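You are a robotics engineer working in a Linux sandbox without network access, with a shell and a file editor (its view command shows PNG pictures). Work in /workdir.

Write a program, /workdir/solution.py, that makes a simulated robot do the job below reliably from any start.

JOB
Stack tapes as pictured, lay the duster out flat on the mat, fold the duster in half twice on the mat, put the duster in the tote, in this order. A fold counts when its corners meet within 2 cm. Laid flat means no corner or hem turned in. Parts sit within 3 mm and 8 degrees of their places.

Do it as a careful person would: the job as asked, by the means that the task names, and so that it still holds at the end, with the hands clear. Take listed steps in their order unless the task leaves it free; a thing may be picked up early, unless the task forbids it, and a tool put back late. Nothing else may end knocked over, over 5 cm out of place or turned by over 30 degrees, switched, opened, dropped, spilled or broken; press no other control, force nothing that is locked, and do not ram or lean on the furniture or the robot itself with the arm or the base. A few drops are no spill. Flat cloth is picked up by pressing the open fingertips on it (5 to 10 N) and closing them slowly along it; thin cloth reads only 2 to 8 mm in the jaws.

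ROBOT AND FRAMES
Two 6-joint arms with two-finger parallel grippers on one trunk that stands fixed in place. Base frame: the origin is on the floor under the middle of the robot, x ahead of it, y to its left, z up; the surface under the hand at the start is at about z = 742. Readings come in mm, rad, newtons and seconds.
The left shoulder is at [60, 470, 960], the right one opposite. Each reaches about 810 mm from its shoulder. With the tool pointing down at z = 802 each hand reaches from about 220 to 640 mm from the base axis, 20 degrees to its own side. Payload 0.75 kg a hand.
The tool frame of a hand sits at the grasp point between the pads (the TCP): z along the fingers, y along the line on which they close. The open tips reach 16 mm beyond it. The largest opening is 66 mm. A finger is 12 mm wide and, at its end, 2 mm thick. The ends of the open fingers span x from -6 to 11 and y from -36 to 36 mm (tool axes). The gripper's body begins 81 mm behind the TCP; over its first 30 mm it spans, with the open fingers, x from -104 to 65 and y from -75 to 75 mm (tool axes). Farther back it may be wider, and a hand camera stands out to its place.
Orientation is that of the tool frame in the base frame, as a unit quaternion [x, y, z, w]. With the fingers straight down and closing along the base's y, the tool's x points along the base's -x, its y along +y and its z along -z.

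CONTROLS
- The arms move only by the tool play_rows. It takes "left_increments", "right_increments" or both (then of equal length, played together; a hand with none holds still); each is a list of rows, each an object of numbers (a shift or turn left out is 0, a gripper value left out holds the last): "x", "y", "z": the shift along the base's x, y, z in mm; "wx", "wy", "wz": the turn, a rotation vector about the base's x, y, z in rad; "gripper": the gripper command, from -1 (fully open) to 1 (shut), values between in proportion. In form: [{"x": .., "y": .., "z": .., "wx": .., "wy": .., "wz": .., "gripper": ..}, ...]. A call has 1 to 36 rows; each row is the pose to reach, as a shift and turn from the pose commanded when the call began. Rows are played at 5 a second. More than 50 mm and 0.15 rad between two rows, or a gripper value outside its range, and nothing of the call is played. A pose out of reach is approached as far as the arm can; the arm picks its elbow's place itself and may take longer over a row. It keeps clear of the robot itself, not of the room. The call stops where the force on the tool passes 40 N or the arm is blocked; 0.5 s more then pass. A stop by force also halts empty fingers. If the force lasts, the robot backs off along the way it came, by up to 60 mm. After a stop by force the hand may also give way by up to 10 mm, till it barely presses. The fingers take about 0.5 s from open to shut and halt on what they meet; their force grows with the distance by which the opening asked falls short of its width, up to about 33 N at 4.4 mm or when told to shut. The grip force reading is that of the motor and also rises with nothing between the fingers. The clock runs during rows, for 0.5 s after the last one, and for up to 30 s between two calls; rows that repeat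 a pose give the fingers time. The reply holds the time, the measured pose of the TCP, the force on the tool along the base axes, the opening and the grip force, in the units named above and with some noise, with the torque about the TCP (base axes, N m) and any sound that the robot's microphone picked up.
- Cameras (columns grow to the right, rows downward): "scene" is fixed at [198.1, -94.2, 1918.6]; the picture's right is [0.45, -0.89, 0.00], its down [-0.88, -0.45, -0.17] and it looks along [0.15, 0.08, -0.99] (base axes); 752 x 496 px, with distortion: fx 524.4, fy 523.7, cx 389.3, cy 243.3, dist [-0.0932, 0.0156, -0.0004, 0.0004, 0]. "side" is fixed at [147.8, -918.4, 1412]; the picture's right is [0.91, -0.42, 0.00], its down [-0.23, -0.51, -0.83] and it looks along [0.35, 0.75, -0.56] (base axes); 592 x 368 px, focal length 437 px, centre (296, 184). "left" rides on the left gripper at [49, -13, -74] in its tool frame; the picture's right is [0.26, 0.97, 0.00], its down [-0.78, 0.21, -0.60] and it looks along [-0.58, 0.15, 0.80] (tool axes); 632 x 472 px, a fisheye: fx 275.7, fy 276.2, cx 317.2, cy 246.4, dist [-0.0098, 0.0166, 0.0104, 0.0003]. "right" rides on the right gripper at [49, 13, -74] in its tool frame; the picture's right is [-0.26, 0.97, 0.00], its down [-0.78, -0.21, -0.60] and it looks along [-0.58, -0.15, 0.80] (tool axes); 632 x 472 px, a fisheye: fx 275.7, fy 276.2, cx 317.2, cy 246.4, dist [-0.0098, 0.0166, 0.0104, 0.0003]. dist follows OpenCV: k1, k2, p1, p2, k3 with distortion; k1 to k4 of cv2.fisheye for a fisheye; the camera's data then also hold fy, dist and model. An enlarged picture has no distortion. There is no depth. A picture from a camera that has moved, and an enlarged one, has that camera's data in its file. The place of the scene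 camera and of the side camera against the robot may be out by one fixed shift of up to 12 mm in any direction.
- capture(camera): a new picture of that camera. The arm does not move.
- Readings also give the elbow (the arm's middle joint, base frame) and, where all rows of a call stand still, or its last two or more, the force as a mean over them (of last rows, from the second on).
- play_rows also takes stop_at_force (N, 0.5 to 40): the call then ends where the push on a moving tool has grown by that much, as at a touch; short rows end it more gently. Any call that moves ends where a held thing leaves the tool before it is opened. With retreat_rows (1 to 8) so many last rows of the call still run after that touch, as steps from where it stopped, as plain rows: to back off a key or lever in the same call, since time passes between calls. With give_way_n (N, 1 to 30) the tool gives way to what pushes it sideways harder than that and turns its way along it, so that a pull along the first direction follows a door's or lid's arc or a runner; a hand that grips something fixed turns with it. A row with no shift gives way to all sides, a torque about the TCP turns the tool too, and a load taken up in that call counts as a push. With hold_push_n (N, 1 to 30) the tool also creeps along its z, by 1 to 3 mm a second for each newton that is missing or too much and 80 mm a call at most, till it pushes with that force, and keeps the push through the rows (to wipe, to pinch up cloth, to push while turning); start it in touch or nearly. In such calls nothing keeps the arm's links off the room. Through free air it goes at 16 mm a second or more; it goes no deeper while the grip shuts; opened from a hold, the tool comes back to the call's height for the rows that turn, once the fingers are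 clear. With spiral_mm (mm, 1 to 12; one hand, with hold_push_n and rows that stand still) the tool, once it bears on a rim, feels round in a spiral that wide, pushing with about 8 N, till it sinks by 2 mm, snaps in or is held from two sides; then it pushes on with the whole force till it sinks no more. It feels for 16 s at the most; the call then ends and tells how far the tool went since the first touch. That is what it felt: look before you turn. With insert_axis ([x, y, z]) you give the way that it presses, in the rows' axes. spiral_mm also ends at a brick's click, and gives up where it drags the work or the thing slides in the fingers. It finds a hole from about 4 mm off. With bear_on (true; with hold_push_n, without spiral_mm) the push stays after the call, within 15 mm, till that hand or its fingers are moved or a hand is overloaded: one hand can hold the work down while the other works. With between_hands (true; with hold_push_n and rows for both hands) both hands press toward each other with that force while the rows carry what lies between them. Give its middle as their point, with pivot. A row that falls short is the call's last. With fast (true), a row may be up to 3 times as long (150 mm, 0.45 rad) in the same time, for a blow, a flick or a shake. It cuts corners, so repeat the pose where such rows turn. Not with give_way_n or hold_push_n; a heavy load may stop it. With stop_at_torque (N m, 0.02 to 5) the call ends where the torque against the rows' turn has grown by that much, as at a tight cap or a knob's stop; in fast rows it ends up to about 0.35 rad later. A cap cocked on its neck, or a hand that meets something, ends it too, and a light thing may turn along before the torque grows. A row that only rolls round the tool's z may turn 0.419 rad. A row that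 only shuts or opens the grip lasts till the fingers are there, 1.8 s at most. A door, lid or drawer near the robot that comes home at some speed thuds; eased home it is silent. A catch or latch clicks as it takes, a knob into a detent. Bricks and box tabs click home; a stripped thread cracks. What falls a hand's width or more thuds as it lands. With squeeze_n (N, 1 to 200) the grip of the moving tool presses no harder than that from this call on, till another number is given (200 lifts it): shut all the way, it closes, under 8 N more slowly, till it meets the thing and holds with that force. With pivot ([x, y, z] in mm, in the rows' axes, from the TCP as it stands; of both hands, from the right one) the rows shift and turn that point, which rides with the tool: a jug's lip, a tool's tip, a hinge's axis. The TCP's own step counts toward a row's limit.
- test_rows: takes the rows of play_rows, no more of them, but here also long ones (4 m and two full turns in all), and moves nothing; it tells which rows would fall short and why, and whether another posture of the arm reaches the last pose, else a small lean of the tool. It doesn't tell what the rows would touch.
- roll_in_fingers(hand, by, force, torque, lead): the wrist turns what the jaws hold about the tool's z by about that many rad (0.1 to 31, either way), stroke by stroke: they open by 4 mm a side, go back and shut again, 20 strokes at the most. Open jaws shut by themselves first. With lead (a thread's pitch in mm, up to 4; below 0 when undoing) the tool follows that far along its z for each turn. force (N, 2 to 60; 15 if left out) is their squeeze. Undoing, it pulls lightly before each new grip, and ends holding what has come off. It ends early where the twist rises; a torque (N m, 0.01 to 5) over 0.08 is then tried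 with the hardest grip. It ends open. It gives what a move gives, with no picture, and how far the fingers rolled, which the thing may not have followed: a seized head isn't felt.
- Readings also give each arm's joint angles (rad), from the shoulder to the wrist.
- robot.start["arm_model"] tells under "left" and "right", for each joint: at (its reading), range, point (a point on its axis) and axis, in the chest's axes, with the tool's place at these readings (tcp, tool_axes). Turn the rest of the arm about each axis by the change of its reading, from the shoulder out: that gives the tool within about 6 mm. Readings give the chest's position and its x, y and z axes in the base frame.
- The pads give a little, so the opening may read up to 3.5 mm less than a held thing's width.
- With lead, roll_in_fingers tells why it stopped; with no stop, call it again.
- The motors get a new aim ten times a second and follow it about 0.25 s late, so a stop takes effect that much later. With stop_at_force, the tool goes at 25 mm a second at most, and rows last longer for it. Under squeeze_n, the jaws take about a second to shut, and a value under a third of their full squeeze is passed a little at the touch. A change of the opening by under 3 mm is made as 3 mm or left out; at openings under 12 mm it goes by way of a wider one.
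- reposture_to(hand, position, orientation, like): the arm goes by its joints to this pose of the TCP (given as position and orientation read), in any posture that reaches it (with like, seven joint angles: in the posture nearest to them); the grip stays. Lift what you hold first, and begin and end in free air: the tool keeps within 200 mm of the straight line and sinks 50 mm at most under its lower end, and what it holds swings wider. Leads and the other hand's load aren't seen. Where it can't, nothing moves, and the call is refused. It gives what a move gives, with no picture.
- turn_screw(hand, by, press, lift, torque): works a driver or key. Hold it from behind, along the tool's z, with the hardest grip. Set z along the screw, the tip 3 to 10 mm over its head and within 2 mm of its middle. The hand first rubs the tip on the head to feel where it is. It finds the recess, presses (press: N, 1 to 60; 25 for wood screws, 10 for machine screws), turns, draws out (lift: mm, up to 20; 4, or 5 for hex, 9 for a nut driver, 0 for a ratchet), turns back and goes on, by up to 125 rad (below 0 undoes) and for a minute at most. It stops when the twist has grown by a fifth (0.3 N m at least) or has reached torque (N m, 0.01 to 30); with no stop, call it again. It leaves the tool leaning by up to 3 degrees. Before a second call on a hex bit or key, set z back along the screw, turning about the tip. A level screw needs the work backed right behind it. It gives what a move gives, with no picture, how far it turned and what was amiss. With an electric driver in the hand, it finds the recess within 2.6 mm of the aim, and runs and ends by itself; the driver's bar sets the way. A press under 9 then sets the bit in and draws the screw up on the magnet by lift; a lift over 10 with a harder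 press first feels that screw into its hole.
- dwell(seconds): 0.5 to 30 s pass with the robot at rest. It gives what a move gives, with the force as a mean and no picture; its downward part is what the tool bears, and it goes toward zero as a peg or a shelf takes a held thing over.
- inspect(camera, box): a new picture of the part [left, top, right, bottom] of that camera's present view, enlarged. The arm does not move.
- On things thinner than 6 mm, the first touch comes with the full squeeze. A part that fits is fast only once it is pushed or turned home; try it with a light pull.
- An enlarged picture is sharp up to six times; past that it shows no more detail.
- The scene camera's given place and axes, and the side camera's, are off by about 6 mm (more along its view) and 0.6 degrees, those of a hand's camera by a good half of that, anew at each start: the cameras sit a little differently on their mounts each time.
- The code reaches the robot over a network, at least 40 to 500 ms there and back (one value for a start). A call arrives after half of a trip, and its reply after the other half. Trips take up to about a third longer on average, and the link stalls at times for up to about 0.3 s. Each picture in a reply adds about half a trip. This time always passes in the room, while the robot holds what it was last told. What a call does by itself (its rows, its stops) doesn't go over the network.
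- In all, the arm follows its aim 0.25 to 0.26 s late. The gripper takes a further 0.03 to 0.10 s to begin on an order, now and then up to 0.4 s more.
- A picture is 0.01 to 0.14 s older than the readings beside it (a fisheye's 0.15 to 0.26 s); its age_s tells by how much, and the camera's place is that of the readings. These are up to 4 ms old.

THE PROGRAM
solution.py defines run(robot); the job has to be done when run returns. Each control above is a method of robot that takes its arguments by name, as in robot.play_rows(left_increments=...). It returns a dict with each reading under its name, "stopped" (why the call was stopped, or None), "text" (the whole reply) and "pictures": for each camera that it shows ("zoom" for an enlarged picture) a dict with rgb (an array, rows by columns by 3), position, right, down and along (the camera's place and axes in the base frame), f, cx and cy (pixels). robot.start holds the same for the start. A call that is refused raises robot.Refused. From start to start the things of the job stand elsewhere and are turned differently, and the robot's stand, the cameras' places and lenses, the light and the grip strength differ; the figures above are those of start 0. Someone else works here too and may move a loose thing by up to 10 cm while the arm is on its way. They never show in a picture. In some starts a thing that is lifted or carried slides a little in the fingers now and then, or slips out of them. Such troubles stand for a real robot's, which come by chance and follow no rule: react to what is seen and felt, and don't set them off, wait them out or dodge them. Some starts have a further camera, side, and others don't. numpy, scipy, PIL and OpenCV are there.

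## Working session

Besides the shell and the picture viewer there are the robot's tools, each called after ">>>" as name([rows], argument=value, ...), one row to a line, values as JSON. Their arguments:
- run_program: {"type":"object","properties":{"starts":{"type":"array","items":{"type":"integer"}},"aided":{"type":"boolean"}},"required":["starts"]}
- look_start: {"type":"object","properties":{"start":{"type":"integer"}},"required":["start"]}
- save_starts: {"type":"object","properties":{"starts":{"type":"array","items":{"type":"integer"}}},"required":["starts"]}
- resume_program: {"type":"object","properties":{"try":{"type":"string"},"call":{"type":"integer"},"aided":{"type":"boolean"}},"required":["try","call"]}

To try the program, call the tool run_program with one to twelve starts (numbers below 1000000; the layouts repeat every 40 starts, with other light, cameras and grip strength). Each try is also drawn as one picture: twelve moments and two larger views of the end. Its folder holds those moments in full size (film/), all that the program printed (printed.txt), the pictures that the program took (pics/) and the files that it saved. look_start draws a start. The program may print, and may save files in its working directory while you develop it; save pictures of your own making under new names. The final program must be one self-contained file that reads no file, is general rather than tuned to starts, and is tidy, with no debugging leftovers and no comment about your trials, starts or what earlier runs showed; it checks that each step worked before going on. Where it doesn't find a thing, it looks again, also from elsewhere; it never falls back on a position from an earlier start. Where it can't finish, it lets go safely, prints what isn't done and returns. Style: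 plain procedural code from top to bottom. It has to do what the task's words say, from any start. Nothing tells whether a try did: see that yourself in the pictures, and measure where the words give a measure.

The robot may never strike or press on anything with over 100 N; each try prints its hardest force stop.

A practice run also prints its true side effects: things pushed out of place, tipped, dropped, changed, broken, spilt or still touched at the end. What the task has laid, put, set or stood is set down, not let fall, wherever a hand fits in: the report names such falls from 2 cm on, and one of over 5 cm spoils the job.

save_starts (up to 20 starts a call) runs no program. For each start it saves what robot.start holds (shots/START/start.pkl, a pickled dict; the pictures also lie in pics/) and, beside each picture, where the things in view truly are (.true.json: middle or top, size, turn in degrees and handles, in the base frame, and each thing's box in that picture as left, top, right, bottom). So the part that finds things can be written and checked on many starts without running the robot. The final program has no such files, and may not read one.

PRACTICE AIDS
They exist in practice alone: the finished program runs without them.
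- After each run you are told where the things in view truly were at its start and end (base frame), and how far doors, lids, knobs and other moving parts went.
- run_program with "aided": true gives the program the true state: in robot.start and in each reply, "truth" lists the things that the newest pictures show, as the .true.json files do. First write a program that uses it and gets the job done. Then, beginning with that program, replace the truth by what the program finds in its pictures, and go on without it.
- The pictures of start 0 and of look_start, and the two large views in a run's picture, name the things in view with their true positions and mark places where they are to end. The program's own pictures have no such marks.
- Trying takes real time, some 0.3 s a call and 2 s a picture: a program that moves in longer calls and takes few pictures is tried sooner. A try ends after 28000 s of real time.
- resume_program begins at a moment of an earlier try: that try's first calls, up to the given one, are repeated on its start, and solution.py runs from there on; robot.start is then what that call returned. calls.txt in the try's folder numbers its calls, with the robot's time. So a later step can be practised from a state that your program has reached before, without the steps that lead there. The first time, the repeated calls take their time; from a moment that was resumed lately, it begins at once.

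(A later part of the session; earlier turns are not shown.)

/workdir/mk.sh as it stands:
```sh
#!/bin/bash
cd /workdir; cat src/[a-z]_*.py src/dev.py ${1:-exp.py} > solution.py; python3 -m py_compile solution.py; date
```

```bash
cd /workdir && cat src/h_spread.py src/i_fold.py
```

```text
# ---------------------------------------------------------------- laying the duster flat

def hang_and_trail(plan, top_only):
    """Lift the duster by one spot until it hangs free and trail it down leftward, which lays a corner bare."""
    if not take({"left": plan}, top_only):
        return give_up(["left"])
    x = max(on_mat(-70, 0)[0], 365)
    start = next(at((x, y), MAT_Z + 425) for y in np.arange(on_mat(0, -160)[1], 400, 10)
                 if least_lean("left", at((x, y), MAT_Z + 425), 0, outward("left", (x, y)), 1.15, 8) is not None)
    end = at(start[:2] + (10, 470), MAT_Z + 10)
    yaw = hand_yaw("left") + bearing(start - end) - bearing(plan[3])
    yaws = {"left": outward("left", end) + np.clip(wrap(yaw - outward("left", end)), -1.8, 1.8)}
    top = at(plan[1] + 0.3 * (start[:2] - plan[1]), start[2] + 20)
    if not carry({"left": line(tip("left"), top, 4) + line(top, start, 4)}, yaws, 35, 5):
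        return give_up(["left"])
    bend = at(start[:2] + 0.25 * (end - start)[:2], start[2] - 50)
    carry({"left": line(start, bend, 2) + line(bend, end, 6)}, yaws)
    release(["left"])


def fetch(plan):
    """The right hand draws the duster to where the left one reaches it."""
    if not take({"right": plan}):
        return give_up(["right"])
    goal = at((max(on_mat(-100, 0)[0], 350), 90), MAT_Z + 10)
    carry({"right": [tip("right") + 160 * UP, goal + 160 * UP, goal]}, {"right": outward("right", goal)})
    release(["right"])


def pull(hand):
    """The force across the arm's plane, where the joints' friction hardly shows."""
    force = np.array(state["reading"].get(hand + "_mean force", state["reading"][hand + "_wrist_force"]))
    return -SIDE[hand] * force[:2] @ across(heading(outward(hand, tip(hand))))


def carry_both(stops, span, yaws, step=25.0, rest=0):
    """Take the hands, span apart across the mat, through stops (x and y on the mat, height)."""
    return carry({hand: [at(on_mat(x, y + SIDE[hand] * span / 2), MAT_Z + height) for x, y, height in stops] for hand in HANDS},
                 yaws, step, rest)


def spread(plans, body, by_hem, top_only=False):
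    """Lift the duster by two grips, draw it taut and trail it down over the mat.

    body is a point within the cloth. Held by a hem, it is laid down with the same face up."""
    if not take(plans, top_only):
        return give_up()
    held = (tip("left") - tip("right"))[:2]
    middle, span = (tip("left") + tip("right"))[:2] / 2, norm(held) - 6
    swing = wrap(state["mat"][1] + np.pi / 2 - bearing(held))
    yaws = {hand: hand_yaw(hand) + swing for hand in HANDS}
    away = by_hem and (body - middle) @ across(held) > 0
    free = DUSTER_SIDE - 20 if by_hem else 255
    side = 0 if by_hem else 40
    high = on_mat(-60, side)
    routes = {hand: [at(middle + share ** 2 * (high - middle) + SIDE[hand] * span / 2 * heading(bearing(held) + swing * share ** 2),
                        MAT_Z + (free + 30) * min(1, 1.3 * share)) for share in np.linspace(0.15, 1, 7)] for hand in HANDS}
    if not carry(routes, yaws, 30, 3):
        return give_up()
    for _ in range(8):
        note('  span', round(span), round(norm(tip('left') - tip('right')), 1), 'pull %.1f %.1f' % (pull('left'), pull('right')), grip_width('left'), grip_width('right'))  # DEV
        if pull("left") + pull("right") > 3.5 or not by_hem or norm(tip("left") - tip("right")) > DUSTER_SIDE - 22:
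            break
        span += 8
        carry_both([(-60, side, free + 30)], span, yaws, 30, 2)
    span = norm(tip("left") - tip("right")) - 2
    note('taut', round(span), 'away', away, 'swing %.2f' % swing)  # DEV
    centre = max(0, BODY_FRONT_X + 258 - state["mat"][0][0])
    reach = DUSTER_SIDE / 2 - TAB
    if away:
        approach = [(-222, side, free + 30), (-222, side, free - 20)]
        trail = [(-120, side, free - 45), (centre + reach - 25, side, 32)]
        end = centre + reach
    else:
        first = 205 if by_hem else 150
        approach = [(first, side, free + 30), (first - 10, side, free + 8)]
        end = centre - reach if by_hem else BODY_FRONT_X + 130 - state["mat"][0][0]
        trail = [(first - 120, side, free - 25), (end + 25, side, 32)]
    if not carry_both(approach, span, yaws, 25, 3):
        return give_up()
    for hand in HANDS:
        trust_reading(hand, 0.5)
    carry_both(trail, span, yaws, 22)
    for hand in HANDS:
        trust_reading(hand)
    carry_both([(end, side, 14)], span, yaws, 12, 1)
    for hand in HANDS: show(hand, 'down %s' % from_mat(tip(hand)))  # DEV
    release()


def share_out(outline, spots, wanted=None, top_only=(False, False)):
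    """Two spots dealt to the hands in the way that suits them best: (cost, plans), or None."""
    options = []
    for order in ((0, 1), (1, 0)):
        swing = abs(wrap(bearing(spots[order[0]][0] - spots[order[1]][0]) - np.pi / 2))
        plans = {hand: plan_grip(hand, outline, spots[k], wanted, top_only[k]) for hand, k in zip(HANDS, order)} if swing < 1.9 else {}
        if plans and all(plans.values()):
            options.append((swing + sum(plan[0] for plan in plans.values()), plans))
    return min(options, key=lambda option: option[0]) if options else None


def hem_grips(outline, top_only, favour):
    """Grips at two corners that have a whole straight hem between them, or None; favour is the best way for it to face."""
    corners = find_corners(outline, 2.0)
    angles = angles_along(outline, 30)
    options = []
    for first in corners:
        for last in corners:
            hem = stretch(outline, first, last)
            length = norm(hem[-1] - hem[0])
            if not 0.86 < length / DUSTER_SIDE < 1.05 or len(hem) > 1.2 * length or bulge(hem) > 26:
                continue
            inward = across(unit(hem[-1] - hem[0]))
            dealt = share_out(outline, [spot_at(outline, first), spot_at(outline, last)], bearing(inward), [top_only] * 2)
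            if dealt:
                doubt = abs(length - 0.98 * DUSTER_SIDE) / 10 + bulge(hem) / 8 + abs(angles[[first, last]] - np.pi / 2).sum() / 0.3
                options.append((doubt + 0.3 * dealt[0] + inward @ favour, dealt[1]))
    note('hems', np.round(sorted(o[0] for o in options), 1))  # DEV
    return min(options, key=lambda option: option[0])[1] if options else None


def slant_grips(outline):
    """Where the outline spans a diagonal: a grip at one end, and one on a hem some way short of the other."""
    thinned = outline[::2]
    lengths = norm(thinned[:, None] - thinned[None])
    ends = 2 * np.array(np.unravel_index(lengths.argmax(), lengths.shape))
    note('diameter', lengths.max().round())  # DEV
    if lengths.max() < 1.25 * DUSTER_SIDE:
        return None
    options = []
    for corner, opposite in (ends, ends[::-1]):
        axis = unit(outline[opposite] - outline[corner])
        for step in (-100, -80, -60, 60, 80, 100):
            index = (opposite + step) % len(outline)
            aside = abs((outline[index] - outline[opposite]) @ across(axis))
            dealt = aside > 0.45 * abs(step) and share_out(outline, [spot_at(outline, corner), spot_at(outline, index, 0.5)])
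            if dealt:
                beyond = (index + 15 * np.sign(step)) % len(outline)
                crooked = bulge(stretch(outline, *((opposite, beyond) if step > 0 else (beyond, opposite))))
                options.append((abs(aside / abs(step) - 0.71) * 100 + 2 * crooked - 0.3 * aside + 5 * dealt[0], dealt[1]))
    return min(options, key=lambda option: option[0])[1] if options else None


def loose_end(hand, outline, spurned, top_only=False):
    """A grip at the spot within the hand's reach that is most likely a corner, or None."""
    merit = norm(outline - outline.mean(0)) - 25 * abs(angles_along(outline, 20) - np.pi / 2)
    for place in spurned:
        merit -= 150 * (norm(outline - place) < 70)
    plans = (plan_grip(hand, outline, spot_at(outline, index), top_only=top_only) for index in np.argsort(-merit)[::4])
    return next((plan for plan in plans if plan), None)


def lay_flat():
    """Open the duster step by step until it lies flat on the mat; its outline."""
    steps, spurned = [], []
    for _ in range(DEV.get('steps', 24)):
        outline = see_duster()
        if lies_flat(outline):
            return outline
        share, hems = openness(outline), next((k for k, step in enumerate(steps[::-1]) if step != "hem"), len(steps))
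        doubled = share < 0.56
        hem = (share > 0.75 and hems < 6 or share > 0.44 and steps[-1:] == ["slant"] or share > 0.56 and hems < 2) and \
            hem_grips(outline, doubled, heading(np.pi / 2 * (0, 0, 2, 0, 1, -1)[hems]))
        slant = not hem and steps[-1:] == ["hang"] and slant_grips(outline)
        steps.append("hem" if hem else "slant" if slant else "hang")
        note('ACTION', steps[-1])  # DEV
        if hem or slant:
            spread(hem or slant, outline.mean(0), bool(hem), bool(hem) and doubled)
            spurned = []
            continue
        top_only = steps[-3:] == ["hang"] * 3 and steps.count("hang") % 2 == 1
        plan = loose_end("left", outline, spurned, top_only)
        if plan:
            hang_and_trail(plan, top_only)
            spurned = [tip("left")[:2]]
        elif loose_end("right", outline, []):
            fetch(loose_end("right", outline, []))
        else:
            break
    raise Unfinished("the duster could not be laid flat")


# ---------------------------------------------------------------- folding

def corner_in(pic, guess, out, side, z=MAT_Z + 3):
    """Where a picture shows the corner that is expected at guess, with edges facing out and side; or None."""
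    outline = cloth_outline(pic, guess - 15 * (out + side), 70, z, 1000)
    if outline is None:
        return None
    local = (outline - guess) @ np.array([out, side]).T
    inside = local[local.sum(1).argmax()] - local
    edges = [local[(abs(inside[:, 1 - i] - 14) < 7) & (inside[:, i] < 25), i] for i in (0, 1)]
    if min(map(len, edges)) == 0:
        return None
    return guess + edges[0].max() * out + edges[1].max() * side


def hem_yaw(ends):
    """The bearing across a hem with these ends (hand: place), the left hand's end being on the left."""
    return bearing(ends["left"] - ends["right"]) - np.pi / 2


def see_corners(guesses, sense, tolerance):
    """Each hand looks at its corner of a hem that faces along its yaw (sense 1) or against it; the corners, or None."""
    way, corners = heading(hem_yaw(guesses)), {}
    for hand in HANDS:
        pic = look(hand)
        corners[hand] = corner_in(pic, guesses[hand], sense * way, SIDE[hand] * across(way))
        keep_pic('p_' + hand, pic); note('corner', hand, None if corners[hand] is None else (corners[hand] - guesses[hand]) @ np.array([way, across(way)]).T)  # DEV
        if corners[hand] is None or norm(corners[hand] - guesses[hand]) > tolerance:
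            return None
    return corners


def hem_rotation(hand, yaw):
    """The hand's rotation on a hem: closing across it, and leaning along it so that the wrists keep apart."""
    return tool(yaw - SIDE[hand] * np.pi / 2, state["hem"]["lean"][hand])


def hem_points(corners, ahead):
    """Where the hands hold a hem with these corners, moved ahead along its yaw."""
    way = heading(hem_yaw(corners))
    return {hand: corners[hand] + ahead * way - SIDE[hand] * state["hem"]["inset"][hand] * across(way) for hand in HANDS}


def hem_at(middle, yaw):
    """The corners of the held hem when it has this middle and yaw."""
    return {hand: middle + SIDE[hand] * state["hem"]["length"] / 2 * across(heading(yaw)) for hand in HANDS}


def held_hem():
    """The middle of the held hem and the bearing across it."""
    tips, insets = {hand: tip(hand)[:2] for hand in HANDS}, state["hem"]["inset"]
    yaw = hem_yaw(tips)
    return (tips["left"] + tips["right"] + (insets["left"] - insets["right"]) * across(heading(yaw))) / 2, yaw


def carry_hem(stops, step=18.0, rest=0):
    """Take the held hem through stops (corners, ahead, height); tells whether both hands still have it."""
    move({hand: [leaning(hand, at(hem_points(corners, ahead)[hand], MAT_Z + height), hem_rotation(hand, hem_yaw(corners)))
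                 for corners, ahead, height in stops] for hand in HANDS}, step, rest)
    return holds_cloth(HANDS)


def take_hem(corners, leans):
    """Sweep up the hem between these corners (hand: xy) with both hands; tells whether they have it."""
    state["hem"] = dict(inset={hand: 12.0 for hand in HANDS}, lean=leans, length=norm(corners["left"] - corners["right"]) - 4)

    def grips():
        return {hand: (xy, hem_rotation(hand, hem_yaw(corners))) for hand, xy in hem_points(corners, GRIP_SPAN / 2 - GRIP_MARGIN).items()}

    corners = hover(grips()) and see_corners(corners, -1, 18)
    if not corners or not touch_down(grips()):
        return False
    keep_state('bed')  # DEV
    corners = see_corners(corners, -1, 15) or corners
    way = heading(hem_yaw(corners))
    state["hem"]["inset"] = {hand: SIDE[hand] * (corners[hand] - tip(hand)[:2]) @ across(way) for hand in HANDS}
    state["hem"]["depth"] = {hand: (tip(hand)[:2] - corners[hand]) @ way + GRIP_SPAN / 2 for hand in HANDS}
    note('hold', {h: (round(float(state['hem']['depth'][h]), 1), round(float(state['hem']['inset'][h]), 1)) for h in HANDS})  # DEV
    return sweep_up({hand: way for hand in HANDS})


def lay_on(guesses, sense):
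    """Bring the held hem down on the one whose corners lie near guesses, moving along its yaw (sense 1) or against it."""
    if not carry_hem([(guesses, -90 * sense, 78)], rest=2):
        return give_up()
    corners = see_corners(guesses, sense, 70) or guesses
    keep_state('mid'); tc('mid')  # DEV
    tab = DEV.get('tab', TAB)
    for distance, height in ((tab + 28, 42), (tab + 11, 25), (tab, 15)):
        for hand in HANDS:
            trust_reading(hand)
        carry_hem([(corners, -distance * sense, height)], 12, 1)
    for hand in HANDS: show(hand, 'low %s' % ((tip(hand) - at(hem_points(corners, -tab * sense)[hand], MAT_Z + 15)) @ turn(hem_yaw(corners) * UP))); snap(hand, 'low' + hand)  # DEV
    keep_state('low')  # DEV
    held = holds_cloth(HANDS)
    release()
    return held


def near_end(outline):
    """The two corners (hand: xy) of the outline's side that faces the robot."""
    corners = fit_box(outline)
    right, left = sorted(corners[np.argsort(from_mat(corners)[:, 0])[:2]], key=lambda corner: corner[1])
    return dict(left=left, right=right)


def fold_once(outline):
    """Hang the flat duster up by its near hem, turn it and lay it down doubled over, the crease toward the tote."""
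    if not take_hem(near_end(outline), dict(left=0.0, right=0.0)):
        return give_up()
    keep_state('held')  # DEV
    start, start_yaw = held_hem()
    mat_x, mat_y = state["mat"][0]
    free, half, yaw = DUSTER_SIDE - 22, DUSTER_SIDE / 2, state["mat"][1] - np.pi / 2
    goal = on_mat(max(-12, BODY_FRONT_X + 265 - mat_x) - 15, min(MAT_HALF[1] - 20, 150 - mat_y))
    run_up = np.clip(235 - goal[1], 40, 100)
    corners = hem_at(goal, yaw)
    rise = [(hem_at(start + share ** 2 * (goal - start), start_yaw + share ** 2 * (yaw - start_yaw)), -run_up * share ** 2,
             (free + 22) * min(1, 1.3 * share)) for share in np.linspace(0.15, 1, 7)]
    if not carry_hem(rise, 30, 5):
        return give_up()
    for hand in HANDS:
        trust_reading(hand, 0.5)
        show(hand, 'top')  # DEV
    carry_hem([(corners, 12 - run_up, free + 8), (corners, 60, free - 28), (corners, 95, free - 45), (corners, half + 5, free - half)])
    for hand in HANDS:
        trust_reading(hand, 0.5)
        show(hand, 'turn')  # DEV
    return lay_on(corners, -1)


def fold_again(outline):
    """Draw the oblong nearer by its near end, then turn that end over onto the other."""
    if not take_hem(near_end(outline), dict(left=0.48, right=0.58)):
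        return give_up()
    keep_state('held'); tc('held')  # DEV
    for hand in HANDS: snap(hand, 'held' + hand, (230, 110, 430, 260))  # DEV
    start, yaw = held_hem()
    far = start + (max(on_mat(-10, 0)[0], BODY_FRONT_X + 280) - start[0]) / np.cos(yaw) * heading(yaw)
    corners = hem_at(far, yaw)
    if not carry_hem([(corners, ((start - far) @ heading(yaw) - 190) / 2, 115), (corners, -190, 170)], rest=1):
        return give_up()
    for hand in HANDS:
        trust_reading(hand, 0.5)
    carry_hem([(corners, -165, 145)])
    return lay_on(corners, 1)


def is_folded(outline, length):
    """Whether the outline is a neat oblong of this length and half the duster's width."""
    corners = fit_box(outline)
    gaps, stray = box_misfit(outline, corners)
    excess = np.sort(sides_of(corners)) - np.repeat([DUSTER_SIDE / 2, length], 2)
    note('folded? open %.3f' % openness(outline), 'sides', sides_of(corners), 'gaps', gaps, 'stray %.1f' % stray, 'at', from_mat(corners).round().tolist())  # DEV
    return -20 < excess.min() and excess.max() < 20 and stray < 20


# ---------------------------------------------------------------- into the tote

def put_in_tote(outline):
    """Sweep up the folded duster's closed edge and draw it low over the rim into the tote."""
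    corners = fit_box(outline)
    near, far = sorted(corners[np.argsort(from_mat(corners)[:, 1])[:2]], key=lambda corner: corner[0])
    way = across(unit(far - near))
    plan = plan_grip("right", outline, ((near + far) / 2 + 10 * way, bearing(way), 0.15))
    if not plan or not take({"right": plan}):
        return give_up(["right"])
    keep_state('held'); tc('held')  # DEV
    yaws = {"right": hand_yaw("right") + wrap(state["tote"][1] + np.pi / 2 - bearing(way))}
    route = [at(plan[1] - 50 * way, MAT_Z + 75), at(tote_point(45, TOTE_HALF[1] + 70), MAT_Z + 100), at(tote_point(45, 60), MAT_Z + 100)]
    if not carry({"right": route}, yaws, 20, 1):
        return give_up(["right"])
    tc('rim')  # DEV
    for stops in (((-6, 90), (-33, 60), (-53, 30)), ((-63, 12),)):
        trust_reading("right")
        carry({"right": [at(tote_point(45, y), TOTE_FLOOR_Z + height) for y, height in stops]}, yaws, 12, 1)
    held = holds_cloth(["right"])
    release(["right"])
    return held
```

```bash
cd /workdir && cat src/dev.py && cat src/e_tapes.py && cat r.sh v.py && ls runs | tail -50
```

```text
# ---------------------------------------------------------------- DEV ONLY
import time, pickle, sys, traceback, os
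np.set_printoptions(suppress=True, linewidth=200, precision=1)
DEV = {'t0': time.time(), 'n': 0, 'truth': {}, 'log': None}
def note(*a):
    if DEV['log'] is None: DEV['log'] = open('notes.txt', 'w')
    print('[%d %.0fs %.0fr]' % (DEV['n'], state['reading'].get('time_s', 0), time.time() - DEV['t0']), *a, file=DEV['log'], flush=True)
class Spy:
    def __init__(s, r): s.r = r; s.start = r.start; s.Refused = r.Refused
    def __getattr__(s, n):
        f = getattr(s.r, n)
        def g(**k):
            DEV['n'] += 1
            r = f(**k)
            for t in r.get('truth') or []:
                DEV['truth'][t['name'] + ('_box' if t['name'] == 'tote' and 'centre' in t else '')] = t
            if r.get('stopped'): note('stopped:', r['stopped'])
            extra = [l for l in r['text'].split('\n') if not l.startswith(('left_', 'right_', 'chest', 'time_s', 'taken', 'stopped')) and 'times; it' not in l and 'joints allow' not in l and 'stops so far' not in l]
            if extra: note('said:', ' | '.join(extra))
            return r
        return g
def show(hand, tag=''):
    r = state['reading']; p, R = where(hand); a = aimed(hand)
    note(tag, hand, 'tip', tip(hand), 'lag', p - a[0], np.degrees(turn_between(a[1], R)), 'F', r.get(hand + '_mean force', r[hand + '_wrist_force']), 'w', grip_width(hand), 'gf', r[hand + '_grip_force'])
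def true_to_world(p):
    m = DEV['truth']['mat']; p = np.array(p, float)
    return at(on_mat(*(p[:2] - m['top'][:2])), p[2])
def true_corners():
    return np.array([true_to_world(p) for p in DEV['truth']['duster']['own_corners']])
def keep(name, obj):
    pickle.dump(obj, open(name + '.pkl', 'wb'))
def keep_pic(name, pic, **k):
    q = {a: b for a, b in pic.items() if a != 'rgb'}; q['png'] = cv2.imencode('.png', pic['rgb'])[1]
    keep('%03d_%s' % (DEV['n'], name), dict(pic=q, truth=dict(DEV['truth']), mat=state.get('mat'), **k))
def keep_state(name='state'):
    st = {k: v for k, v in state.items() if k not in ('robot', 'reading', 'views', 'fingers')}
    st['views'] = {h: [{a: b for a, b in p.items() if a != 'rgb'} for p in state['views'][h]] for h in HANDS}
    st['fingers'] = {h: ({a: b for a, b in p.items() if a != 'rgb'}, e) for h, (p, e) in state['fingers'].items()}
    keep('%03d_%s' % (DEV['n'], name), (st, DEV['truth'], DEV['n']))
def load_state(robot, path):
    st, tr, n = pickle.load(open(path, 'rb')); state.update(st); state['robot'] = robot; state['reading'] = robot.start; DEV['truth'] = tr; DEV['n'] = n
def cal_report():
    note('mat', state['mat'][0], np.degrees(state['mat'][1]), 'true', DEV['truth'].get('mat', {}).get('top'), 'scene', state['scene_pose'][0] - given_pose(state['scene'])[0], np.degrees(turn_between(given_pose(state['scene'])[1], state['scene_pose'][1])))
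    for h in HANDS:
        e = state['errors'][h]
        ms = [edge_misfit(p, p['edge'], hand_camera_pose(p, e)) for p in state['views'][h]]
        p, ed = state['fingers'][h]
        note(h, np.degrees(e[:9]), e[9:15], np.degrees(e[15:]), [(len(m), round(float(np.median(abs(m))), 2)) for m in ms], 'fing %.2f' % np.median(abs(edge_misfit(p, ed, mounted(camera_in_tool(p), e)))))


def guarded(f):
    def g(robot):
        try: f(Spy(robot))
        except Exception as e:
            note(traceback.format_exc()); print('EXC', repr(e), traceback.extract_tb(e.__traceback__)[-1][1:3])
    return g
def log_cloth(pic, outline):
    if 'duster' in DEV['truth']:
        keep_pic('cloth', pic, outline=outline, corners=true_corners(), tag=DEV.get('tag'))
        note('cloth open %.2f' % openness(outline), DEV['truth']['duster']['lies_open'], np.c_[from_mat(true_corners()), true_corners()[:, 2]].round().astype(int).tolist())
    else:
        keep_pic('cloth', pic, outline=outline, tag=DEV.get('tag')); note('cloth open %.2f' % openness(outline))
    keep_state()
def log_pinch(hand, grip):
    note('pinch', hand, from_mat(grip[0]), 'off', tip(hand) - at(grip[0], MAT_Z), 'lean %.2f' % norm(tilt_of(where(hand)[1])), 'w', grip_width(hand))
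def snap(hand, tag, box=(200, 70, 460, 270)):
    keep_pic('p_' + tag, dict(state['robot'].inspect(camera=hand, box=list(box))['pictures']['zoom']))
def named_corners(o):
    c = fit_box(o); m = from_mat(c) - from_mat(c).mean(0)
    return {k: c[np.argmax(m @ v)] for k, v in dict(nl=(-1, 1), nr=(-1, -1), fl=(1, 1), fr=(1, -1)).items()}
def probe(poses):
    args = {}
    for h, pose in poses.items():
        pose = as_read(h, pose); place, rot = state['aim'][h]
        args[h + '_increments'] = [dict(zip(("x", "y", "z", "wx", "wy", "wz"), np.r_[pose[0] - place, turn_between(rot, pose[1])].tolist()))]
    return state['robot'].r.test_rows(**args)['text'][:230].replace('\n', ' | ')
def short_end(o):
    c = fit_box(o); sides = [(c[k], c[k - 1]) for k in range(4) if norm(c[k] - c[k - 1]) < 230]
    a, b = min(sides, key=lambda s: s[0][0] + s[1][0])
    return dict(left=a, right=b) if a[1] > b[1] else dict(left=b, right=a)
def variant():
    p = '/workdir/tmp/variant'; k = int(open(p).read()); open(p, 'w').write(str(k + 1)); return k
def tc(tag=''):
    look('scene'); c = true_corners()
    note(tag, np.c_[from_mat(c), c[:, 2]].round().astype(int).tolist(), 'spread %.0f' % norm(c[:, None] - c[None]).max())
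# ---------------------------------------------------------------- seeing the tapes and the tote

def colour_of(rgb):
    """A colour's name, by its hue, which glare does not change."""
    red, green, blue = rgb - rgb.min()
    if max(red, green, blue) < (0.38 if blue > max(red, green) else 0.17) * (rgb.max() + 20):
        return "black"
    return "blue" if blue > max(red, green) else "green" if green > 2 * red else "red" if red > 2.5 * green else "yellow"


def circle(centre, radius, rotation=np.eye(3), count=48):
    angles = np.linspace(0, 2 * np.pi, count, endpoint=False)
    return centre + radius * np.column_stack([np.cos(angles), np.sin(angles), 0 * angles]) @ rotation.T


def colour_around(pic, centre):
    """The colour of most of the face of a tape whose top has this centre."""
    pixels = project(pic, circle(centre, 23.5))
    colours = np.column_stack([sample(smooth(pic["rgb"][..., i], 1), pixels) for i in range(3)])
    names = [colour_of(rgb) for rgb in colours if np.isfinite(rgb).all()] or [None]
    return max(set(names), key=names.count)


def core_shade(colours):
    """Brightness in which a tape's cardboard core stands out from its face, whatever its colour."""
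    return np.log(np.maximum(colours.min(-1), 0) + 15)


def peg_shade(colours):
    """Brightness in which the peg's top stands out from the chamfer round it."""
    return 3 * np.log(np.maximum(colours[..., :2].mean(-1), 0) + 15)


def tape_evidence(shade_at):
    """Along one radius: a core brighter than the hole, and either brighter than the face or a rim further out."""
    hole, core, face, rim, beyond = (shade_at(radius) for radius in (13.9, 16.7, 19.5, 26.5, 31.5))
    return np.clip(core - hole, -0.3, 0.3) + np.clip(np.maximum(core - face, abs(rim - beyond) - abs(face - rim)), -0.3, 0.3)


def held_tape_evidence(shade_at):
    """Along one radius: a core brighter than the face, whatever shows through the hole."""
    return np.clip(2 * (shade_at(16.7) - shade_at(19.3)), -0.6, 0.6)


def peg_evidence(shade_at):
    """Along one radius: an even top, a darker chamfer and then something else."""
    middle, top, chamfer, beyond = (shade_at(radius) for radius in (7.5, 10.0, 12.7, 15.6))
    return 1.3 * np.clip(top - chamfer - abs(middle - top), -0.3, 0.3) + 0.7 * np.minimum(abs(beyond - chamfer), 0.3)


def find_rings(pic, shade, evidence, middle, half, z):
    """Centres of the round things on the level z near middle that give evidence all round, best first."""
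    step, margin = 0.8, 42
    colours, origin = plan_view(pic, middle, np.add(half, margin * step), z, step)
    values = shade(smooth(colours, 0.6))
    rows, columns = np.subtract(values.shape, 2 * margin)

    def shifted(offset):
        row, column = margin + np.round(offset / step).astype(int)
        return values[row:row + rows, column:column + columns]

    score = smooth(np.mean([evidence(lambda radius: shifted(radius * heading(angle)))
                            for angle in np.linspace(0, 2 * np.pi, 24, endpoint=False)], axis=0), 0.8)
    peaks = np.argwhere((score > 0.33) & (score == cv2.dilate(score, np.ones((51, 51), np.uint8))))
    if DEV.get('scores') is not None: DEV['scores'].append(np.sort(score[score == cv2.dilate(score, np.ones((51, 51), np.uint8))])[::-1][:6])  # DEV
    return [at(origin + step * (peak + margin), z) for peak in sorted(peaks, key=lambda peak: -score[tuple(peak)])]


def fit_ring(pic, shade, radius, centre, rotation, freedoms):
    """Refine the pose of a circle that is bright within; freedoms lists the shifts (0 to 2) and turns (3 to 5) to vary."""
    values = smooth(shade(pic["rgb"].astype(np.float32)), 1.0)

    def posed(free):
        change = np.zeros(6)
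        change[freedoms] = free
        return centre + rotation @ change[:3], rotation @ turn(change[3:] / 20)

    def contrast(free):
        place, axes = posed(free)
        inner, outer = (sample(values, project(pic, circle(place, radius + gap, axes))) for gap in (-0.6, 0.6))
        return np.nan_to_num(np.tanh(1.5 * (inner - outer))).mean()

    free = np.zeros(len(freedoms))
    for size in (2.0, 0.7):
        simplex = np.vstack([free, free + size * np.eye(len(free))])
        free = minimize(lambda v: -contrast(v), free, method="Nelder-Mead",
                        options=dict(initial_simplex=simplex, xatol=0.03, fatol=1e-4)).x
    return (*posed(free), contrast(free))


def find_tapes(pic, middle, half, z=MAT_Z + TAPE_HEIGHT - 1):
    """The centre of each tape's top, by colour."""
    tapes = {}
    for centre in find_rings(pic, core_shade, tape_evidence, middle, half, z):
        tapes.setdefault(colour_around(pic, centre), centre)
    return tapes


def find_tote(pic):
    """The tote's middle and the yaw of its long side, or None."""
    colours, origin = plan_view(pic, on_mat(0, -335), 330, TOTE_RIM_Z, 2.0)
    red, green, blue = np.moveaxis(colours, -1, 0)
    mask = ((blue - red > 0.3 * (blue + 15)) & (blue > green)).astype(np.uint8)
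    mask = cv2.morphologyEx(mask, cv2.MORPH_OPEN, np.ones((2, 2), np.uint8))
    for contour in cv2.findContours(mask, cv2.RETR_EXTERNAL, cv2.CHAIN_APPROX_SIMPLE)[0]:
        middle, size, angle = cv2.minAreaRect((origin + 2 * contour[:, 0, ::-1] - 1).astype(np.float32))
        if max(size) > 200 and DEV.get('scores') is not None: DEV['scores'].append(np.round(size))  # DEV
        if np.allclose(sorted(size)[::-1], 2 * TOTE_HALF, atol=22):
            return np.array(middle), wrap(np.radians(angle + 90 * (size[1] > size[0])), np.pi)
    return None


def tote_point(x, y):
    middle, yaw = state["tote"]
    return middle + x * heading(yaw) + y * across(heading(yaw))


def see_tote():
    """Clear the view and note where the tote stands now."""
    park()
    for pic in (lambda: look("scene"), lambda: look_closely(at(on_mat(0, -335), MAT_Z), 330), lambda: look("right")):
        state["tote"] = find_tote(pic())
        if state["tote"]:
            return
    raise Unfinished("the tote was not found")


def is_stacked(level):
    """Whether the tape of this level shows on the peg."""
    top = at(tote_point(-PEG_OFFSET, 0), TOTE_FLOOR_Z + (level + 1) * TAPE_HEIGHT)
    return colour_around(look_closely(top, 90), top) == TAPE_ORDER[level]


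def see_tapes(colour):
    """The loose tapes, searched for until the one of this colour is among them."""
    tapes = {}
    for camera, y in (("scene", 330), ("scene", -160), ("left", 350), ("left", 80), ("right", -100), ("right", -335)):
        middle = at(on_mat(0, y), MAT_Z)
        if camera in HANDS:
            move({camera: [reaching(camera, at(on_mat(0, y), 940))]}, step=45, rest=2)
        found = find_tapes(look(camera) if camera in HANDS else look_closely(middle, 330), middle, (220, 290))
        tapes.update({name: top for name, top in found.items() if norm(top[:2] - tote_point(-PEG_OFFSET, 0)) > 30})
        park()
        if colour in tapes:
            return tapes
    raise Unfinished("the %s tape was not found" % colour)


# ---------------------------------------------------------------- stacking the tapes

def handover_spot():
    """A place on the mat that both hands reach."""
    return np.array([on_mat(-130, 0)[0], state["shoulder"]["right"][1] + 455])


def tape_grip(hand, top, obstacles):
    """The rotation in which the hand can take the tape with most room for its fingers, or None."""
    obstacles = obstacles[norm(obstacles - top[:2]) > TAPE_RADIUS + 3]
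    spot = at(handover_spot(), MAT_Z)
    needed = least_lean(hand, spot, outward(hand, spot), spare=30) if hand == "left" else 0.0
    options = []
    for twist in np.linspace(-1.5, 1.5, 21):
        yaw = outward(hand, top) + twist
        lean = least_lean(hand, at(top, MAT_Z), yaw, most=0.6, spare=14)
        if lean is not None:
            room = min(norm(obstacles - top[:2] - side * 36 * across(heading(yaw))).min() for side in (-1, 1))
            options.append((max(0, 17 - room) + 2 * abs(twist) + 5 * lean, yaw, max(lean, needed)))
    return tool(*min(options)[1:]) if options else None


def obstacles_round(colour, tapes):
    """Points on the outline of everything that a finger should not land on."""
    walls = [(-160, -115), (160, -115), (160, 115), (-160, 115), (-160, -115), (-70, -115), (-70, 115)]
    parts = [line(tote_point(*a), tote_point(*b), 60) for a, b in zip(walls, walls[1:])]
    parts.append(circle(at(tote_point(-PEG_OFFSET, 0), 0), TAPE_RADIUS)[:, :2])
    parts += [circle(top, TAPE_RADIUS)[:, :2] for name, top in tapes.items() if name != colour]
    duster = cloth_outline(state["scene"], on_mat(0, 100), (260, 560))
    return np.vstack(parts + ([] if duster is None else [duster]))


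def holds_tape(hand):
    return 50 < grip_width(hand) < 61


def held_tape(hand):
    """The pose of the held tape's top."""
    place, rotation = where(hand)
    return place + rotation @ state["held"][0], rotation @ state["held"][1]


def note_held_tape(hand, top, axes):
    place, rotation = where(hand)
    state["held"] = rotation.T @ (top - place), rotation.T @ axes


def measure_held_tape(hand, pic):
    """See how the tape sits in the fingers now."""
    top, axes = held_tape(hand)
    guesses = [centre for drop in (0, 4, 8, 12, -4)
               for centre in find_rings(pic, core_shade, held_tape_evidence, top, 14, top[2] - drop)[:1]]
    fits = [fit_ring(pic, core_shade, CORE_RADIUS, centre, axes, [0, 1, 2, 4]) for centre in guesses]
    if fits:
        note_held_tape(hand, *max(fits, key=lambda fit: fit[2])[:2])
    note('held', hand, len(fits), state['held'][0], np.degrees(np.arcsin(state['held'][1][0, 2])).round(1), [round(float(f[2]), 2) for f in fits])  # DEV


def tape_pose(hand, xy, z):
    """The hand's pose that holds the tape level over xy with its underside at z."""
    rotation = turn(outward(hand, xy) * UP) @ state["held"][1].T
    return at(xy, z + TAPE_HEIGHT) - rotation @ state["held"][0], rotation


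def carry_tape(hand, stops, step=30.0, rest=0, **options):
    """Take the tape through stops (xy, underside); tells whether it is still held."""
    move({hand: [tape_pose(hand, *stop) for stop in stops]}, step, rest, **options)
    return holds_tape(hand)


def underside(hand):
    return held_tape(hand)[0][2] - TAPE_HEIGHT


def pick_tape(hand, colour, tapes):
    """Grip the tape across its rim; tells whether that worked."""
    for _ in range(4):
        top = tapes[colour]
        rotation = tape_grip(hand, top, obstacles_round(colour, tapes))
        if rotation is None:
            return False
        route = [reaching(hand, at(top, 860), yaw_of(rotation))] if tip(hand)[2] > 860 else []
        move({hand: route + [tip_pose(top + 42 * UP, rotation)]}, rest=1, widths={hand: OPENING})
        seen = find_tapes(look(hand), top, 130)
        note('pick', hand, colour, top, seen.get(colour), 'twist %.2f' % wrap(yaw_of(rotation) - outward(hand, top)), 'lean %.2f' % norm(tilt_of(rotation)))  # DEV
        if colour not in seen:
            return False
        tapes.update(seen)
        if norm(seen[colour] - top) < 10:
            break
    else:
        return False
    top = tapes[colour]
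    grip = at(top[:2] + 1.5 * heading(outward(hand, top)), top[2] - 15)
    trust_reading(hand)
    move({hand: [tip_pose(grip + 25 * UP, rotation)]}, step=12, rest=1)
    settle({hand: tip_pose(grip + 23 * UP, rotation)}, 2.0, 5.0, 2)
    trust_reading(hand)
    move({hand: [tip_pose(grip, rotation)]}, step=12, rest=1)
    show(hand, 'round tape %s' % grip)  # DEV
    if tip(hand)[2] > grip[2] + 6:
        return False
    set_grip({hand: 0.0}, 3)
    note_held_tape(hand, top, turn(yaw_of(rotation) * UP))
    return holds_tape(hand)


def lower_tape(hand, xy, z):
    """Lower the held tape until its underside rests at z; tells whether it got there."""
    for _ in range(3):
        state["aim"][hand][0][2] = read_pose(hand)[0][2]
        if not carry_tape(hand, [(xy, z - 1.5)], 10, 1, stop_at_force=20):
            return False
        show(hand, 'lowered %.1f' % (underside(hand) - z))  # DEV
        if underside(hand) < z + 3:
            return True
    return False


def hand_over_tape():
    """The left hand sets its tape down where the right one reaches it."""
    spot, here = handover_spot(), held_tape("left")[0][:2]
    if not carry_tape("left", [(here, MAT_Z + 50), ((spot[0], 0.7 * here[1] + 0.3 * spot[1]), MAT_Z + 42), (spot, MAT_Z + 30)], rest=1):
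        return False
    measure_held_tape("left", look("left"))
    return lower_tape("left", spot, MAT_Z) or holds_tape("left")


def find_peg():
    """With a tape in the right hand, look straight down on the peg; its place, or None."""
    rough = tote_point(-PEG_OFFSET, 0)
    view, here = rough + 45 * heading(outward("right", rough)), held_tape("right")[0][:2]
    beside = view + unit(here - view) * min(norm(here - view), 170)
    way = [(here, MAT_Z + 50), (beside, MAT_Z + 60)] if underside("right") < PEG_TOP_Z else []
    if not carry_tape("right", way + [(beside if way else here, PEG_TOP_Z + 35), (view, PEG_TOP_Z + 24)], rest=1):
        return None
    pic = look("right")
    measure_held_tape("right", pic)
    keep_pic('peg', pic)  # DEV
    for centre in find_rings(pic, peg_shade, peg_evidence, rough, 20, PEG_TOP_Z):
        return fit_ring(pic, peg_shade, PEG_TOP_RADIUS, centre, np.eye(3), [0, 1])[0][:2]
    return None


def thread_tape(level):
    """Slide the right hand's tape down the peg onto the stack; tells whether it got there."""
    for _ in range(4):
        peg = find_peg()
        note('peg', peg, tote_point(-PEG_OFFSET, 0))  # DEV
        if not holds_tape("right"):
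            return False
        if peg is None:
            carry_tape("right", [(on_mat(-100, -100), PEG_TOP_Z + 30)])
            state["tote"] = find_tote(look("scene")) or state["tote"]
            continue
        trust_reading("right")
        carry_tape("right", [(peg, PEG_TOP_Z + 12)], 20, 1)
        settle({"right": tape_pose("right", peg, PEG_TOP_Z + 7)}, 1.2, 4.0, 3)
        trust_reading("right")
        note('over peg', held_tape('right')[0] - at(peg, PEG_TOP_Z + 19))  # DEV
        if not carry_tape("right", [(peg, PEG_TOP_Z - 12)], 7, 1, stop_at_force=15):
            return False
        note('on peg', held_tape('right')[0] - at(peg, PEG_TOP_Z + 19)); show('right')  # DEV
        if underside("right") < PEG_TOP_Z - 7 and lower_tape("right", peg, TOTE_FLOOR_Z + level * TAPE_HEIGHT):
            return True
        carry_tape("right", [(held_tape("right")[0][:2], PEG_TOP_Z + 40)], 15)
    if holds_tape("right"):
        carry_tape("right", [(handover_spot(), PEG_TOP_Z + 30), (handover_spot(), MAT_Z + 25)])
        lower_tape("right", handover_spot(), MAT_Z)
    return False


def leave_tape(hand):
    """Open the hand and lift it straight off."""
    if grip_width(hand) < 62:
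        set_grip({hand: OPENING}, 2)
    here, yaw = tip(hand), yaw_of(aimed(hand)[1])
    move({hand: [raised(aimed(hand), 40), reaching(hand, at(here, max(here[2] + 40, 875)), yaw)]}, step=25)


def stack_tape(level):
    colour = TAPE_ORDER[level]
    for _ in range(8):
        see_tote()
        if is_stacked(level):
            return
        state["scene"] = look("scene")
        tapes = see_tapes(colour)
        top = tapes[colour]
        if least_lean("right", at(top, MAT_Z), outward("right", top), most=0.2, spare=8) is None:
            passed = pick_tape("left", colour, tapes) and hand_over_tape()
            leave_tape("left")
            if not passed:
                continue
            tapes[colour] = at(handover_spot(), MAT_Z + TAPE_HEIGHT)
            park()
        if pick_tape("right", colour, tapes):
            thread_tape(level)
        leave_tape("right")
    raise Unfinished("the %s tape could not be put on the peg" % colour)


#!/bin/bash
# r.sh COLS SIZE [SKIP]: notes and pictures of the newest run
cd /workdir; d=$(ls -d runs/* | tail -n 1); echo $d
grep -v -e '  got' ${NOBED:+-e ' bed '} $d/notes.txt | cut -c1-${CUT:-190}; python3 v.py $1 $2 $(ls $d/*_{p_*,cloth}.pkl 2>/dev/null | sort | tail -n +${3:-1})
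import sys,glob,cv2,numpy as np
from viewc import load,draw
from mont import mont
# v.py COLS SIZE files : cloth plan views and raw pictures in one montage
size=int(sys.argv[2]); ims=[]
for f in sys.argv[3:]:
    if f.endswith('_cloth.pkl'): im=draw(f,(215,215),430/size)[0]
    elif f.endswith('.png'): im=cv2.imread(f)
    else:
        d=load(f); im=d['pic']['rgb'][:,:,::-1].astype(np.float32); im=np.ascontiguousarray(np.clip(im*235/np.percentile(im,99.5),0,255).astype(np.uint8))
        cv2.putText(im,f.split('/')[-2][:3]+' '+f.split('/')[-1][:-4],(3,24),0,.8,(255,255,0),2)
    k=size/max(im.shape[:2]); ims.append(cv2.resize(im,None,fx=k,fy=k,interpolation=cv2.INTER_AREA))
mont(ims,'tmp/m.png',int(sys.argv[1]))
008_start10
008_start17
008_start3
008_start4
008_start5
008_start6
008_start7
009_start4
009_start6
010_start0
010_start1
010_start10
010_start12
010_start17
010_start3
010_start5
010_start7
011_start0
012_start0
013_start0
014_start0
015_start0
016_start0
017_start0
018_start0
019_start0
020_start0
021_start0
022_start0
023_start0
024_start0
025_start0
026_start0
027_start0
028_start0
029_start0
030_start0
031_start0
032_start0
033_start0
034_start0
035_start0
036_start0
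037_start0
038_start0
039_start0
040_start0
041_start0
042_start0
043_start0
```

```bash
cd /workdir && ./mk.sh && (python3 -m pyflakes solution.py 2>&1 | head -20)
```

```text
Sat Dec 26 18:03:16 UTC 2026
python3.13: No module named pyflakes
```

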